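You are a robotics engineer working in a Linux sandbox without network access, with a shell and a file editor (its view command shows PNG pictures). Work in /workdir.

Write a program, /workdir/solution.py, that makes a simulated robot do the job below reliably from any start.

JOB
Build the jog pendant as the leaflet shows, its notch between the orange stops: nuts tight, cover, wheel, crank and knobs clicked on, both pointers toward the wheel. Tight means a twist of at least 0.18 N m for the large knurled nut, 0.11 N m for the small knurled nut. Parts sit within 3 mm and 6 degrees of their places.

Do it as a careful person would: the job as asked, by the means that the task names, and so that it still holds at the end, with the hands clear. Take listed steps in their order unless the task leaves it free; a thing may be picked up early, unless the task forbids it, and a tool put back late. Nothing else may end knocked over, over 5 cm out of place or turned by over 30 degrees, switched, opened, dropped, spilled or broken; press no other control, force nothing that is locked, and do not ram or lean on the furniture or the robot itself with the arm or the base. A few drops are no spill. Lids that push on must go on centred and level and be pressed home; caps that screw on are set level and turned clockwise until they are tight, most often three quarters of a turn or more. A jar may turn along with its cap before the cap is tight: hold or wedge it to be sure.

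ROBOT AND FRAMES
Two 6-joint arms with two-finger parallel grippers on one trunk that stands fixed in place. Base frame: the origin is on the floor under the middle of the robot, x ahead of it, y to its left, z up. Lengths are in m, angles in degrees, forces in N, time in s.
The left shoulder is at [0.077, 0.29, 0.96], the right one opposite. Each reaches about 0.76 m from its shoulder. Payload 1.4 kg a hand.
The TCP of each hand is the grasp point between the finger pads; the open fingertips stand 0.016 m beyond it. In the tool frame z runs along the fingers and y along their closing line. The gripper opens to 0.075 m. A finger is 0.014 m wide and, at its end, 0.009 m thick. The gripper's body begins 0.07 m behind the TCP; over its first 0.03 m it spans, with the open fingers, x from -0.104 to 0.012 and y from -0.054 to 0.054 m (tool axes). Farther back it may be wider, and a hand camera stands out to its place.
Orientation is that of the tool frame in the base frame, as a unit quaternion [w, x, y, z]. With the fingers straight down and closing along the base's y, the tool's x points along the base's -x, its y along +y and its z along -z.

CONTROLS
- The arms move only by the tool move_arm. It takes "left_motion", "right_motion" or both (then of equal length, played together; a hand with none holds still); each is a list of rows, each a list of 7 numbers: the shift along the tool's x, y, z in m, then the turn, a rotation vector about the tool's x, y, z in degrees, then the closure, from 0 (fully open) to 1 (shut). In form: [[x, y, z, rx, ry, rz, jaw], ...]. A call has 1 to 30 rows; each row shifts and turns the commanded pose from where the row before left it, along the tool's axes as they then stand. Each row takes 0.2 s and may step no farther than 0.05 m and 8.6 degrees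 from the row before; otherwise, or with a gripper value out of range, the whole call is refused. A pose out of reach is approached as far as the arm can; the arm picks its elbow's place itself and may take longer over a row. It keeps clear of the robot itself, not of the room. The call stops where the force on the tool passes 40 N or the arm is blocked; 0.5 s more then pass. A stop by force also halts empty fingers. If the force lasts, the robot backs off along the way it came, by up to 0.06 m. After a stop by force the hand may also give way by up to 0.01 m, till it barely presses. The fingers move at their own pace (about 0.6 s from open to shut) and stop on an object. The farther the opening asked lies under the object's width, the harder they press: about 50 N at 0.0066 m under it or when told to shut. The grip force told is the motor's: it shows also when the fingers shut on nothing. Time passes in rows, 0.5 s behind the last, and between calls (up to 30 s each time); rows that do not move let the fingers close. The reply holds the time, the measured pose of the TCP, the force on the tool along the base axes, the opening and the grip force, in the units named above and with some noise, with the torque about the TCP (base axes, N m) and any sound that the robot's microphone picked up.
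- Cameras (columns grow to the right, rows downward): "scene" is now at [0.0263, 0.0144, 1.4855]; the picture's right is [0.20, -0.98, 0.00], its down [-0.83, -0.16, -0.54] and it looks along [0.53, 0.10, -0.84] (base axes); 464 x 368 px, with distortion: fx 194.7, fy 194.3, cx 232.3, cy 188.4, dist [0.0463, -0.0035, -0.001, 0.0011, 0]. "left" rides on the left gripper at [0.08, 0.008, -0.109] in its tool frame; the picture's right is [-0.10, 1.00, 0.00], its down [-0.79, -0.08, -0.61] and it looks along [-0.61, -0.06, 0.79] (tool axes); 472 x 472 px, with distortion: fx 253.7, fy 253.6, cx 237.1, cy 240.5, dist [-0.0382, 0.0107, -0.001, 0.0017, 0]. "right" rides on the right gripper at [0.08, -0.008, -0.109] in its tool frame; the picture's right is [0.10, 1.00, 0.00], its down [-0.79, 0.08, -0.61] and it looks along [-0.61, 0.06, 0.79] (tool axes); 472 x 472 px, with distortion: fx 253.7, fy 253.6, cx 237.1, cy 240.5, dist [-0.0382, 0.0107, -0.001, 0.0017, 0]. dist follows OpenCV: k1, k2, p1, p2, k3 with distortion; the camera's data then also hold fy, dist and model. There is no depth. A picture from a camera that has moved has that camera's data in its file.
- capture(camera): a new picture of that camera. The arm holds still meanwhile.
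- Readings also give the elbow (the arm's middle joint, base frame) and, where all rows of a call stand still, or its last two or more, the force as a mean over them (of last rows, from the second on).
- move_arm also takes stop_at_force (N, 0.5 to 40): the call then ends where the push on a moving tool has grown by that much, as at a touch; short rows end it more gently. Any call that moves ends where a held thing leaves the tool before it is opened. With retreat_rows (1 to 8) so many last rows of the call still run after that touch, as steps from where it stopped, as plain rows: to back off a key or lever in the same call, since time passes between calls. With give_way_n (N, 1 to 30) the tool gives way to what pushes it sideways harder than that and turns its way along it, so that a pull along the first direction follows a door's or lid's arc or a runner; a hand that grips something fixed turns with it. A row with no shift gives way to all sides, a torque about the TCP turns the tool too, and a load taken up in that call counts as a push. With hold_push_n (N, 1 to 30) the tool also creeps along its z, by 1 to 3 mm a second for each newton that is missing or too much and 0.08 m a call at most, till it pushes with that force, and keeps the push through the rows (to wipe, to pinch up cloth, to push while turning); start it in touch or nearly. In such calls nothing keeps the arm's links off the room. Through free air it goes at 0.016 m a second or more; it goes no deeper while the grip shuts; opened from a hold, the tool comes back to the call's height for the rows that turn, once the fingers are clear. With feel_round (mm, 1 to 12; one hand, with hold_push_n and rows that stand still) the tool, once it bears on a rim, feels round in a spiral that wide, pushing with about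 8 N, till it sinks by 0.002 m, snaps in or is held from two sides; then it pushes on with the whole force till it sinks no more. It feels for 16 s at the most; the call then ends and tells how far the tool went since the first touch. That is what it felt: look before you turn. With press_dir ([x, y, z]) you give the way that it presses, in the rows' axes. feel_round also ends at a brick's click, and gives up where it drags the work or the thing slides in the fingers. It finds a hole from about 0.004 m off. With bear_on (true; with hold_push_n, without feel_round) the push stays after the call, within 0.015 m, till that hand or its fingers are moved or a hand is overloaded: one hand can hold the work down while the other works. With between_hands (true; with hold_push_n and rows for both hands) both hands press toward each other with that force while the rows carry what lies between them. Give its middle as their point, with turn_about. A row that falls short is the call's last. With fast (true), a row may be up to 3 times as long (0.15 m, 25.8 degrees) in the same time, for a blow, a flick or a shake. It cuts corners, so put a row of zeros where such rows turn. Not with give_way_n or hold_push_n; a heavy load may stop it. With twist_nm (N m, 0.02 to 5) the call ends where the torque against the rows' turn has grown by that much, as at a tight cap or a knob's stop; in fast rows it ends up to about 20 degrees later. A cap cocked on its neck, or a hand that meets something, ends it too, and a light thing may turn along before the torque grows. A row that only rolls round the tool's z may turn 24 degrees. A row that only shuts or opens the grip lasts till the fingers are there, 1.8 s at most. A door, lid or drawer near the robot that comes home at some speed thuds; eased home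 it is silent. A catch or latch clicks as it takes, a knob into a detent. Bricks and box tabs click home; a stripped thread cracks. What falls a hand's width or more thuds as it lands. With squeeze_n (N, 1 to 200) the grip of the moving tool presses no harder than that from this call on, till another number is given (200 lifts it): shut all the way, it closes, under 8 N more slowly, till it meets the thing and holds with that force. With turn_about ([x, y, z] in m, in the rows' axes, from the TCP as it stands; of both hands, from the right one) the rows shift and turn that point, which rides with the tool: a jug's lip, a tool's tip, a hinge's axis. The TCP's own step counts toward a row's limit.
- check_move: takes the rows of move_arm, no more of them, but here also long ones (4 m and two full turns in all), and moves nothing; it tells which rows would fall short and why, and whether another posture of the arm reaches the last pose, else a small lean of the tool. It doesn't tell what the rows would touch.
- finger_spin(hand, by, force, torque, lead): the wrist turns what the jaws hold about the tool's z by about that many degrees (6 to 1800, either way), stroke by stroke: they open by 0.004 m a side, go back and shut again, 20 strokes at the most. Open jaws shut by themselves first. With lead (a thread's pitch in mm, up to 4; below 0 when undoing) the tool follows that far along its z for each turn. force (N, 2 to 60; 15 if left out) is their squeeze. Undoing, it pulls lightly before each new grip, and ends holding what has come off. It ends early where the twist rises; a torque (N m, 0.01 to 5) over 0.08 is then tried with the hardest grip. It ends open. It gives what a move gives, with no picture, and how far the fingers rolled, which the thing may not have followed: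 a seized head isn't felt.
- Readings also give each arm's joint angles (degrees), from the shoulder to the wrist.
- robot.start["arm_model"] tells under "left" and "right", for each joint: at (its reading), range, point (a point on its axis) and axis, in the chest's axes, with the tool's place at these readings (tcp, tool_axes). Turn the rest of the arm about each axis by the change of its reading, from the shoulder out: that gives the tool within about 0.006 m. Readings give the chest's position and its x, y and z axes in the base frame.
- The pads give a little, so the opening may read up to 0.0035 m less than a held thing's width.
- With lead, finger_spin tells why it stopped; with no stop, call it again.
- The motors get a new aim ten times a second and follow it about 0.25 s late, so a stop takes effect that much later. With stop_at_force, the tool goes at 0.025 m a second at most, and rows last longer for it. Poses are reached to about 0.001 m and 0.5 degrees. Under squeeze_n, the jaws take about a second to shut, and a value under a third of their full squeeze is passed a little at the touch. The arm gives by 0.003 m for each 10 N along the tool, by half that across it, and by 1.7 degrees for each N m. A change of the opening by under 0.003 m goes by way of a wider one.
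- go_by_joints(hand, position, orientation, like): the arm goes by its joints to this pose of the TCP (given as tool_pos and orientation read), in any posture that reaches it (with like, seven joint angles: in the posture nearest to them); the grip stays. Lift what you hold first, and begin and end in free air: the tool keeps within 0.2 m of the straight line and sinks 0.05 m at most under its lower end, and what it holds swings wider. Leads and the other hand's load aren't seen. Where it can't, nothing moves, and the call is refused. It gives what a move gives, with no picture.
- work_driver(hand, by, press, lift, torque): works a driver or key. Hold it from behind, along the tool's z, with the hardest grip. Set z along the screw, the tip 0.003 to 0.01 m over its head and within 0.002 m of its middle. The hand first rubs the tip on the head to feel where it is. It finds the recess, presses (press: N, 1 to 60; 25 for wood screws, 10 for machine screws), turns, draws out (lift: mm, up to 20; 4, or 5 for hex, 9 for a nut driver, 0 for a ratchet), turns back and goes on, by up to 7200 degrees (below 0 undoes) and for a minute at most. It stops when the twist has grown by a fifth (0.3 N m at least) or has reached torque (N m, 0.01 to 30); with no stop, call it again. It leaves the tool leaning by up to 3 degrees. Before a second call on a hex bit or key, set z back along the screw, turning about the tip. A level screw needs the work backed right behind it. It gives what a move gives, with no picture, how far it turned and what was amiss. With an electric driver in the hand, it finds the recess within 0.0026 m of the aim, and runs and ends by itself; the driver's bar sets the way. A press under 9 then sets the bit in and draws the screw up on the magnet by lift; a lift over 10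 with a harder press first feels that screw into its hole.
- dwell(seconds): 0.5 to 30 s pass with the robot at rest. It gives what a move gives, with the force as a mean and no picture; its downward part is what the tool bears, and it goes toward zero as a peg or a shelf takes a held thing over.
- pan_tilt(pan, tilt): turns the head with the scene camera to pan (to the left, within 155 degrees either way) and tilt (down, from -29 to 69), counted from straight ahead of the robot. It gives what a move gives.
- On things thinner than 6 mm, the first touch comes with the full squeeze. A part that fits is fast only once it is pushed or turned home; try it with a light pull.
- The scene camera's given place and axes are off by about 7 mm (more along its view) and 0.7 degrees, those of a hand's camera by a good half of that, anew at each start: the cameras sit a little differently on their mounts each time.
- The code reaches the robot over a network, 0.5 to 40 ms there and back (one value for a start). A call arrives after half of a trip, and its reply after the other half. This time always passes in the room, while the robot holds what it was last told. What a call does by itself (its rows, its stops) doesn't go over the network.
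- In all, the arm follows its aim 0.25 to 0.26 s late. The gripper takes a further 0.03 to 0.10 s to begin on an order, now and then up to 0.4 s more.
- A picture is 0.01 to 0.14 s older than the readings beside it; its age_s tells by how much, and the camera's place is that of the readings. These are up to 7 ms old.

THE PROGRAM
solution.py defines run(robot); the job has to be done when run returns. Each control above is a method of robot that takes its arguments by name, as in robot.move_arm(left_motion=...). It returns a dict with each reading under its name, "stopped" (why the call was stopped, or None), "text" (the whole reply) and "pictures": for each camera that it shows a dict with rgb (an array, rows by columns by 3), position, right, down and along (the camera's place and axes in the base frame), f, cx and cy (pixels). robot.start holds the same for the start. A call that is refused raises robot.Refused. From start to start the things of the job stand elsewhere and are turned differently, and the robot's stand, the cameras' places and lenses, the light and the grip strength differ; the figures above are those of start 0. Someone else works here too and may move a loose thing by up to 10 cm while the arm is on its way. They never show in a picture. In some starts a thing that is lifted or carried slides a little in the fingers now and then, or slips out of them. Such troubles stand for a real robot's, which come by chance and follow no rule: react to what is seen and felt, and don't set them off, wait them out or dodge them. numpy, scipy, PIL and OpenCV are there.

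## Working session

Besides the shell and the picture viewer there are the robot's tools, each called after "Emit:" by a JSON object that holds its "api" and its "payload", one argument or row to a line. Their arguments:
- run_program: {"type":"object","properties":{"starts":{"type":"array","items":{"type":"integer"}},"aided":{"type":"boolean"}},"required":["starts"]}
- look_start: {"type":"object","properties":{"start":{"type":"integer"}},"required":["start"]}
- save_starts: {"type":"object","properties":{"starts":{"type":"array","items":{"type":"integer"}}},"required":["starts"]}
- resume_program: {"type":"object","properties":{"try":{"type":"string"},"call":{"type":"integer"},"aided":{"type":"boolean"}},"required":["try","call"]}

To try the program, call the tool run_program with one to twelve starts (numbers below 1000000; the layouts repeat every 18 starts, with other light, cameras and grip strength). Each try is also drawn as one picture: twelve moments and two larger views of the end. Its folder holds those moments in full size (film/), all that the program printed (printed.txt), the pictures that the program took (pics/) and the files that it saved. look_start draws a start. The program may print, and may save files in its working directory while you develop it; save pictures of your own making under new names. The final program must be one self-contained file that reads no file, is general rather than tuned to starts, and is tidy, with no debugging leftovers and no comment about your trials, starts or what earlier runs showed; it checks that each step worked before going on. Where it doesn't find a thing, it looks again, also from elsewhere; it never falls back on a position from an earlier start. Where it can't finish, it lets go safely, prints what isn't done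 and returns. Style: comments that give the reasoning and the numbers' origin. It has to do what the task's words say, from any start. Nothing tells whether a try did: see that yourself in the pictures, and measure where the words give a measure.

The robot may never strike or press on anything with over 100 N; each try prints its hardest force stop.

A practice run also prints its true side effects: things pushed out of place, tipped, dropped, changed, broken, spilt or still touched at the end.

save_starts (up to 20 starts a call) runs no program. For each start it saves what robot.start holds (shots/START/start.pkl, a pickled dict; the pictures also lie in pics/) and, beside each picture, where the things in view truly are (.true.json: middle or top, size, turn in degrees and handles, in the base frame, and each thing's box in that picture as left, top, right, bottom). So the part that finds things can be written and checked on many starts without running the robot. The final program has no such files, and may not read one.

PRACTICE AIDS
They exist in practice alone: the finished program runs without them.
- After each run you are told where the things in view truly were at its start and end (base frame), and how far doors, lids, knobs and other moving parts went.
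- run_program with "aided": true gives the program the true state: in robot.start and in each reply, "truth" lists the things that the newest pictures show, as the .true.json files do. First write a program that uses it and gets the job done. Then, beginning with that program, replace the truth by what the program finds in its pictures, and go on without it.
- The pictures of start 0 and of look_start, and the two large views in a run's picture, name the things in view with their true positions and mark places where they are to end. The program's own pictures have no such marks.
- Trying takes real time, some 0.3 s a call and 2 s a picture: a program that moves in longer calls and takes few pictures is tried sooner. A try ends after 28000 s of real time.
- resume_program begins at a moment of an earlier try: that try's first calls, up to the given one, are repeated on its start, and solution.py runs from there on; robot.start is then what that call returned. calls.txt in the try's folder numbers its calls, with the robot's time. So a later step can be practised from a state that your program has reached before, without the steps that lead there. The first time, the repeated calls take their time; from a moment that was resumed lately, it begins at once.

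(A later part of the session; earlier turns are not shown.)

```bash
cd /workdir && ls && ls src runs && wc -l src/*
```

```text
colours.pkl
cradle_fit.pkl
dev.py
leaf.py
lib0.py
m_board.py
m_board2.py
m_cradle.py
m_cradle2.py
m_cradle3.py
m_cradle4.py
m_finger.py
m_right.py
m_shell.py
m_shell2.py
m_small.py
meas.py
mounts.pkl
mounts2.pkl
parts_data.py
pics
rec.py
runs
sheet.py
shots
solution.py
src
start0
t.py
t_collect.py
t_find.py
t_survey.py
v
vis0.py
runs:
002_start1
003_start0
004_start0
005_start0
006_start1
007_start0
007_start10
007_start5
008_start0
008_start10
008_start5
009_start5
010_start0
010_start4
011_start0
011_start11
011_start17
011_start2
011_start6
011_start9

src:
a_geom.py
b_shape.py
c_parts.py
d_view.py
df_find.py
e_arm.py
z_dev.py
   91 src/a_geom.py
  116 src/b_shape.py
  226 src/c_parts.py
  212 src/d_view.py
  241 src/df_find.py
  191 src/e_arm.py
   26 src/z_dev.py
 1103 total
```

```bash
cd /workdir && cat src/a_geom.py src/b_shape.py
```

```text
import functools
import itertools

import cv2
import numpy as np
from scipy.spatial import ConvexHull
from scipy.spatial.transform import Rotation

cv2.setNumThreads(1)

# ---------------------------------------------------------------------------
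# Poses. Lengths are in mm and angles in degrees; a pose is a 4 x 4 matrix.
# ---------------------------------------------------------------------------

X, Y, Z = np.eye(3)


def vec(*values):
    return np.array(values, float)


def unit(v):
    return v / np.linalg.norm(v, axis=-1, keepdims=True)


def cross(a, b):
    return a[..., [1, 2, 0]] * b[..., [2, 0, 1]] - a[..., [2, 0, 1]] * b[..., [1, 2, 0]]


def rot(rotvec):
    return cv2.Rodrigues(np.radians(np.asarray(rotvec, float)))[0]


def rotvec(R):
    if np.trace(R) < -0.9:      # near half a turn, where the short formula loses the axis
        return Rotation.from_matrix(R).as_rotvec(degrees=True)
    axis = vec(R[2, 1] - R[1, 2], R[0, 2] - R[2, 0], R[1, 0] - R[0, 1])
    sine = np.linalg.norm(axis) + 1e-15
    return axis / sine * np.degrees(np.arctan2(sine, np.trace(R) - 1))


def pose(p=(0, 0, 0), R=None, yaw=0.0):
    T = np.eye(4)
    T[:3, :3] = rot(Z * yaw) if R is None else R
    T[:3, 3] = p
    return T


def inv(T):
    return pose(-T[:3, :3].T @ T[:3, 3], T[:3, :3].T)


def apply(T, points):
    return np.asarray(points, float) @ T[:3, :3].T + T[:3, 3]


def nudged(T, d):
    """T shifted by d[:3] and turned about its own origin by d[3:]."""
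    return pose(T[:3, 3] + d[:3], rot(d[3:]) @ T[:3, :3])


def gap(A, B):
    """The nudge that takes B to A."""
    return np.r_[A[:3, 3] - B[:3, 3], rotvec(A[:3, :3] @ B[:3, :3].T)]


def shifted(T, d):
    return pose(T[:3, 3] + d, T[:3, :3])


def wrap(angle, period=360.0):
    return (angle + period / 2) % period - period / 2


def yaw_of(T):
    return np.degrees(np.arctan2(T[1, 0], T[0, 0]))


def angle_between(a, b):
    return np.degrees(np.arctan2(np.linalg.norm(cross(a, b)), np.dot(a, b)))


def tilt_of(T):
    return angle_between(T[:3, 2], Z)


def swing(a, b):
    """The shortest rotation that takes direction a to b."""
    axis = cross(a, b)
    return rot(axis / (np.linalg.norm(axis) + 1e-12) * angle_between(a, b))


# ---------------------------------------------------------------------------
# Shapes: the edges a camera can see of a thing, and the solids that hide them.
# ---------------------------------------------------------------------------

class Shape:
    STEP = 2.0   # spacing of the points along an edge, 3 to 4 px at the fingertips

    def __init__(self):
        self.points, self.tangents = np.zeros((0, 3)), np.zeros((0, 3))
        self.rounds = []                 # cones, whose outline depends on the view
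        self.planes, self.firsts = np.zeros((0, 4)), []
        self.hulls, self.corners = [], np.zeros((0, 3))
        self.paints = []

    def _add(self, points, tangents):
        self.points = np.vstack([self.points, points])
        self.tangents = np.vstack([self.tangents, tangents])

    def line(self, a, b):
        a, b = vec(*a), vec(*b)
        n = max(1, int(np.linalg.norm(b - a) / self.STEP - 0.37))
        along = np.linspace(0, 1, n + 2)[1:-1, None]
        self._add(a + along * (b - a), np.tile(unit(b - a), (n, 1)))

    def loop(self, corners):
        for a, b in zip(corners, list(corners[1:]) + [corners[0]]):
            self.line(a, b)

    def rect(self, x0, x1, y0, y1, z):
        self.loop([(x0, y0, z), (x1, y0, z), (x1, y1, z), (x0, y1, z)])

    @staticmethod
    def _around(axis, n):
        u = unit(cross(axis, Y))
        angles = np.linspace(0, 2 * np.pi, n, endpoint=False)[:, None]
        return np.cos(angles) * u + np.sin(angles) * cross(axis, u)

    def circle(self, centre, radius, axis=Z):
        out = self._around(axis, max(12, int(2 * np.pi * radius / self.STEP)))
        self._add(centre + radius * out, cross(axis, out))

    def solid(self, corners):
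        """A convex body that hides what lies behind it."""
        corners = np.asarray(corners, float)
        planes = ConvexHull(corners).equations
        planes = planes[np.unique(planes.round(5), axis=0, return_index=True)[1]]
        self.firsts.append(len(self.planes))
        self.planes = np.vstack([self.planes, planes])
        self.hulls.append(corners)
        self.corners = np.vstack([self.corners, corners])
        self.low, self.high = self.corners.min(axis=0), self.corners.max(axis=0)

    def prism(self, near, far):
        self.solid(list(near) + list(far))
        self.loop(near)
        self.loop(far)
        for a, b in zip(near, far):
            self.line(a, b)

    def box(self, x0, x1, y0, y1, z0, z1, edges=True):
        low, high = ([(x0, y0, z), (x1, y0, z), (x1, y1, z), (x0, y1, z)] for z in (z0, z1))
        if edges:
            self.prism(low, high)
        else:
            self.solid(low + high)

    def cone(self, start, length, r0, r1=None, axis=Z, rims=(True, True)):
        start, r1 = vec(*start), r0 if r1 is None else r1
        ends = ((start, r0), (start + length * axis, r1))
        self.solid(np.vstack([c + r * self._around(axis, 16) for c, r in ends]))
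        self.rounds.append((start, length, r0, r1, axis))
        for (centre, radius), wanted in zip(ends, rims):
            if wanted:
                self.circle(centre, radius, axis)

    def paint(self, colour, xs, ys, zs):
        """A group of spots on the surface (all combinations) that should show this colour."""
        self.paints.append((colour, np.array(list(itertools.product(xs, ys, zs)), float)))

    def paint_round(self, colour, *circles, centre=(0, 0), count=12):
        """A group of spots on level circles, each given as (radius, height)."""
        self.paints.append((colour, np.vstack([vec(*centre, z) + r * self._around(Z, count) for r, z in circles])))

    def edges_from(self, eye):
        """Edge points and their directions, with the cones' outlines as seen from eye."""
        points, tangents = [self.points], [self.tangents]
        for start, length, r0, r1, axis in self.rounds:
            height = (eye - start) @ axis
            out = eye - start - height * axis
            cos = (r0 + (r1 - r0) * height / length) / (np.linalg.norm(out) + 1e-9)
            if abs(cos) < 0.95:
                n = max(2, int(length / self.STEP * 1.4))
                along = np.linspace(0, 1, n + 2)[1:-1, None]
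                out = unit(out)
                beside = np.sqrt(1 - cos ** 2) * cross(axis, out)
                for e in (cos * out + beside, cos * out - beside):
                    a, b = start + r0 * e, start + length * axis + r1 * e
                    points.append(a + along * (b - a))
                    tangents.append(np.tile(unit(b - a), (n, 1)))
        return np.vstack(points), np.vstack(tangents)

    def hides(self, points, eye, grow=-0.08):
        """Which points are hidden from eye (all in this shape's frame) by its solids."""
        if not self.firsts or not len(points):
            return np.zeros(len(points), bool)
        if (np.minimum(points.min(axis=0), eye) > self.high + 1).any() or \
                (np.maximum(points.max(axis=0), eye) < self.low - 1).any():
            return np.zeros(len(points), bool)
        at_point = points @ self.planes[:, :3].T + self.planes[:, 3] - grow
        slope = self.planes[:, :3] @ eye + self.planes[:, 3] - grow - at_point
        crossing = -at_point / np.where(np.abs(slope) < 1e-9, 1e-9, slope)
        enter = np.maximum.reduceat(np.where(slope <= -1e-9, crossing, 0), self.firsts, axis=1)
        leave = np.minimum.reduceat(np.where(slope > -1e-9, crossing, 1), self.firsts, axis=1)
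        return (np.maximum(enter, 0) < np.minimum(leave, 1)).any(axis=1)
```

```bash
cd /workdir && cat src/c_parts.py
```

```text
# ---------------------------------------------------------------------------
# The things on the bench. Each has its origin under its middle and x toward the pendant's wheel end.
# The sizes were measured from close-up pictures, to about 0.2 mm; edges are drawn where their bevels
# make them appear.
# ---------------------------------------------------------------------------

SWITCH_XS, ENCODER_X = (-44.0, -10.0), 46.0     # the three axes, from the shell's middle
BOARD_X, BOARD_TOP = 6.25, 1.6


def cradle_shape():
    def section(inner):
        return [(inner, 13.8), (inner + 7.85, 13.8), (inner + 7.85, 23), (inner + 1.7, 23), (inner, 19.8)]
    s = Shape()
    s.box(-94.8, 94.8, -49.95, 49.95, 3, 13.8)
    for sx, sy in itertools.product((-1, 1), repeat=2):
        s.prism(*[[(sx * x, sy * y, z) for x, z in section(78.7)] for y in (14.1, 28)])
        s.prism(*[[(sx * x, sy * y, z) for y, z in section(29.65)] for x in (50, 74)])
    s.paint("orange", (-69, -62, -55), (-34, 34), [22])
    s.paint("orange", [-83], (-23, -19, 19, 23), [22])
    s.paint("metal", range(-88, 89, 22), (-44, -10, 10, 44), [14])
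    return s


def shell_shape():
    s = Shape()
    s.box(-78, 78, -28.85, 28.85, 0.45, 3, edges=False)
    s.rect(-78, 78, -28.85, 28.85, 0.45)
    s.box(75.4, 78, -28.85, 28.85, 0.45, 17.55, edges=False)
    s.box(-78, -75.4, -28.85, 28.85, 0.45, 7.55, edges=False)
    for side in (-1, 1):
        s.box(-78, 78, side * 26.2, side * 28.85, 0.45, 17.55, edges=False)
        s.box(-78, -75.4, side * 6.6, side * 28.85, 0.45, 17.55, edges=False)
        for x in (-78, 78):
            s.line((x, side * 28.85, 0.45), (x, side * 28.85, 17.55))
    for x, y in ((78, 28.85), (75.4, 26.2)):
        half = [(x, y, 17.55), (-x, y, 17.55), (-x, 6.6, 17.55), (-x, 6.6, 7.55)]
        s.loop(half + [(a, -b, c) for a, b, c in half[::-1]])
    for x in (-54, -30, 3, 66):
        for edge in (x - 2.75, x + 2.75):
            s.line((edge, -26.2, 7), (edge, 26.2, 7))
    for x, y in ((3, 19), (-30, -19)):
        s.cone((x, y, 7), 4.4, 2.17, rims=(True, False))
        s.cone((x, y, 11.4), 3, 2.17, 1, rims=(False, True))
    s.paint("black", range(-66, 67, 22), (-12, 0, 12), [7])
    s.paint("black", range(-75, 76, 15), (-26, 26), [15])
    return s


def board_shape():
    s, top, rim = Shape(), BOARD_TOP, BOARD_TOP + 5
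    s.box(-66, 66, -24.7, 24.7, 0, top, edges=False)
    s.rect(-66, 66, -24.7, 24.7, top - 0.2)
    s.box(2.45, 13.3, -11.9, 11.9, top, 17)
    for x in vec(*SWITCH_XS) - BOARD_X:
        for half, z in ((12.7, rim), (12.7, top), (10.5, rim - 1.2), (10.5, top)):
            s.rect(x - half, x + half, -half, half, z)
        for side in (-1, 1):
            s.box(x - 12.7, x + 12.7, side * 10.6, side * 12.7, top, rim - 1, edges=False)
            s.box(x + side * 10.6, x + side * 12.7, -12.7, 12.7, top, rim - 1, edges=False)
    x = ENCODER_X - BOARD_X
    for radius, z in ((21.25, rim - 0.5), (21.25, top), (18.1, rim - 1.2), (18.1, top)):
        s.circle(vec(x, 0, z), radius)
    for angle in range(0, 360, 45):
        s.solid([rot(Z * a) @ (r, 0, z) + x * X
                 for a in (angle, angle + 45) for r in (19.6, 21.7) for z in (top, rim - 1)])
    for x, y in ((3, 19), (-30, -19)):
        s.circle(vec(x - BOARD_X, y, top), 2.6)
    s.paint("green", (-62, -41, -28, -8, 8, 18, 61), (-21.5, 21.5), [top])
    s.paint("green", (32, 40, 48), (-8, 8), [top])
    s.paint("pale", (5.5, 10.5), (-8, 0, 8), [17])
    return s


def add_spindle(s, bottom, radius, shoulder):
    """A threaded bushing with a chamfered shoulder, and the 6 mm shaft that stands 10 mm out of it."""
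    s.cone((0, 0, bottom), shoulder - 1.5 - bottom, radius, rims=(True, False))
    s.cone((0, 0, shoulder - 1.5), 1.5, radius, radius - 0.9, rims=(False, True))
    s.cone((0, 0, shoulder), 9.2, 2.9, rims=(False, False))
    s.cone((0, 0, shoulder + 9.2), 0.8, 2.9, 1.7, rims=(False, True))


def switch_shape():
    s = Shape()
    s.box(-9.9, 9.9, -9.9, 9.9, 0.3, 17.5)
    add_spindle(s, 17.5, 4.85, 30)
    s.paint("navy", (-7.5, 7.5), (-7.5, 7.5), [17.5])
    s.paint_round("navy", (9.9, 5), (9.9, 12), count=4)
    return s


def encoder_shape():
    s = Shape()
    s.cone((0, 0, 0.3), 17.5, 17.5)
    add_spindle(s, 17.8, 7, 36)
    s.paint_round("metal", (11, 17.8), (15, 17.8))
    return s


def gland_shape():
    s = Shape()
    s.box(-5.9, 5.9, -9.4, 9.4, 0.3, 12.8)
    s.box(5.9, 10.5, -5.8, 5.8, 2, 11.9)
    s.box(10.5, 13.7, -9.4, 9.4, 0.3, 12.3)
    s.cone((-5.9, 0, 6.6), 16.2, 5.7, 4.15, axis=-X)
    s.paint("slate", (-3.5, 3.5, 11.5), (-6.5, 0, 6.5), [12.8])
    s.paint("slate", (-10, -14, -18), [0], [11.8])
    return s


def cover_shape():
    s = Shape()
    s.box(-77.9, 77.9, -28.9, 28.9, 0.3, 12.7)
    for x, radius in zip((*SWITCH_XS, ENCODER_X), (5.3, 5.3, 7.3)):
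        s.circle(vec(x, 0, 12.7), radius)
    s.paint("black", (-72, -58, -27, 8, 26, 58, 72), (-23, -10, 10, 23), [12.7])
    return s


def washer_shape(radius, hole, height, colour):
    s = Shape()
    s.cone((0, 0, 0.3), height - 0.6, radius)
    s.circle(vec(0, 0, height - 0.3), hole)
    s.paint_round(colour, *[(hole + share * (radius - hole), height) for share in (0.35, 0.65)])
    return s


def wheel_shape():
    s = Shape()
    s.cone((0, 0, 0.3), 11.7, 22.8, rims=(True, False))
    s.cone((0, 0, 12), 1.7, 22.8, 21.4)
    for radius in (4.8, 2.6):
        s.circle(vec(0, -15, 13.7), radius)
    s.paint("black", (-16, -9, 9, 16), (-8, 0, 8), [13.7])
    s.paint_round("brass", (3.7, 13.7), centre=(0, -15), count=8)
    return s


def knob_shape():
    s = Shape()
    s.cone((0, 0, 0.3), 14.2, 9.9)
    s.cone((0, 0, 14.5), 1, 9.9, 8.3, rims=(False, True))
    arrow = [(-2, 2.2, 15.5), (8, 0, 15.5), (-2, -2.2, 15.5)]
    for _ in range(3):      # drawn thrice: it alone tells where the knob points
        s.loop(arrow)
    s.paint("blue", (-3.5, 0, 3.5), (-5.5, 5.5), [15.5])
    s.paint("blue", [-5.5], (-2, 2), [15.5])
    s.paint("pale", (-0.5, 1, 2.5), [0], [15.5])
    return s


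def crank_shape():
    s = Shape()
    s.cone((0, 0, 0), 8, 2.2, rims=(False, False))
    s.cone((0, 0, 8), 17, 5.25, 6.25, rims=(True, False))
    s.cone((0, 0, 25), 1.8, 6.25, 3.5)
    s.paint_round("red", (5.5, 12), (5.9, 20), (2.5, 26.9), count=8)
    return s


def rest_shape():
    s = Shape()
    s.box(-60, 60, -33, 33, 0, 3)
    for x in (-47.7, 47.7):
        s.box(x - 3.8, x + 3.8, -33, 33, 3, 15.6)
    s.paint("grey", range(-30, 31, 15), (-27, -9, 9, 27), [3])
    s.paint("grey", (-47.7, 47.7), (-27, -9, 9, 27), [15.6])
    return s


def peg_shape():
    s = Shape()
    for bottom, top, radius in ((0, 3.5, 20), (3.5, 11.5, 12.8), (11.5, 16.3, 6.25)):
        s.cone((0, 0, bottom), top - bottom, radius)
    s.paint_round("grey", (17, 3.5), (10, 11.5), (3, 16.3), count=8)
    return s


def block_shape():
    s = Shape()
    s.box(-19.9, 19.9, -19.9, 19.9, 0.3, 13.8)
    s.circle(vec(0, 0, 13.8), 3)
    s.paint("grey", (-16, -6, 6, 16), (-16, -6, 6, 16), [13.8])
    return s


class Kind:
    """A kind of thing.

    turn: the smallest turn about z after which it looks the same (0 if round).
    grip: where the fingertips go, and the width between them along its y.
    """

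    def __init__(self, name, shape, turn, count=1, grip=None, width=None):
        self.name, self.shape, self.turn, self.count, self.width = name, shape, turn, count, width
        self.grip = None if grip is None else vec(*grip)
        self.height = shape.corners[:, 2].max()
        self.radius = np.linalg.norm(shape.corners[:, :2], axis=1).max()
        self.middle = Z * self.height / 2
        self.envelope = ConvexHull(shape.corners).equations
        self.stances, self.may_lean = [pose()], False


CRADLE = Kind("cradle", cradle_shape(), 360)
SHELL = Kind("back shell", shell_shape(), 360, grip=(0, 0, 4), width=58)
BOARD = Kind("circuit board", board_shape(), 360, grip=(7.9, 0, 5), width=24)
SWITCH = Kind("rotary switch", switch_shape(), 90, 2, grip=(0, 0, 7), width=20)
ENCODER = Kind("encoder", encoder_shape(), 0, grip=(0, 0, 7), width=35)
GLAND = Kind("cable gland", gland_shape(), 360, grip=(0, 0, 3), width=19)
COVER = Kind("front cover", cover_shape(), 360, grip=(0, 0, 3), width=58)
RING = Kind("scale ring", washer_shape(27.4, 7.55, 6, "metal"), 0, grip=(0, 0, 0.6), width=55)
SMALL_NUT = Kind("small nut", washer_shape(11.15, 5.3, 8, "metal"), 0, 2, grip=(0, 0, 1.2), width=22.5)
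LARGE_NUT = Kind("large nut", washer_shape(12.55, 7.55, 8, "brass"), 0, grip=(0, 0, 1.2), width=25.5)
WHEEL = Kind("hand wheel", wheel_shape(), 360, grip=(0, 0, 2.5), width=46)
KNOB = Kind("knob", knob_shape(), 360, 2, grip=(0, 0, 2.5), width=20)
CRANK = Kind("crank", crank_shape(), 0, grip=(0, 0, 13), width=12)
REST = Kind("board rest", rest_shape(), 180)
PEG = Kind("ring peg", peg_shape(), 0)
BLOCK = Kind("crank block", block_shape(), 90)
LOOSE_KINDS = [SHELL, BOARD, SWITCH, ENCODER, GLAND, COVER, RING, SMALL_NUT, LARGE_NUT, WHEEL, KNOB, CRANK,
               REST, PEG, BLOCK]
BOARD.may_lean = RING.may_lean = LARGE_NUT.may_lean = True
BOARD.stances.append(pose(Z * 12))
RING.stances.append(pose(Z * 12))
CRANK.stances.append(pose((-13, 0, 4.8), rot(Y * 86.5)))
```

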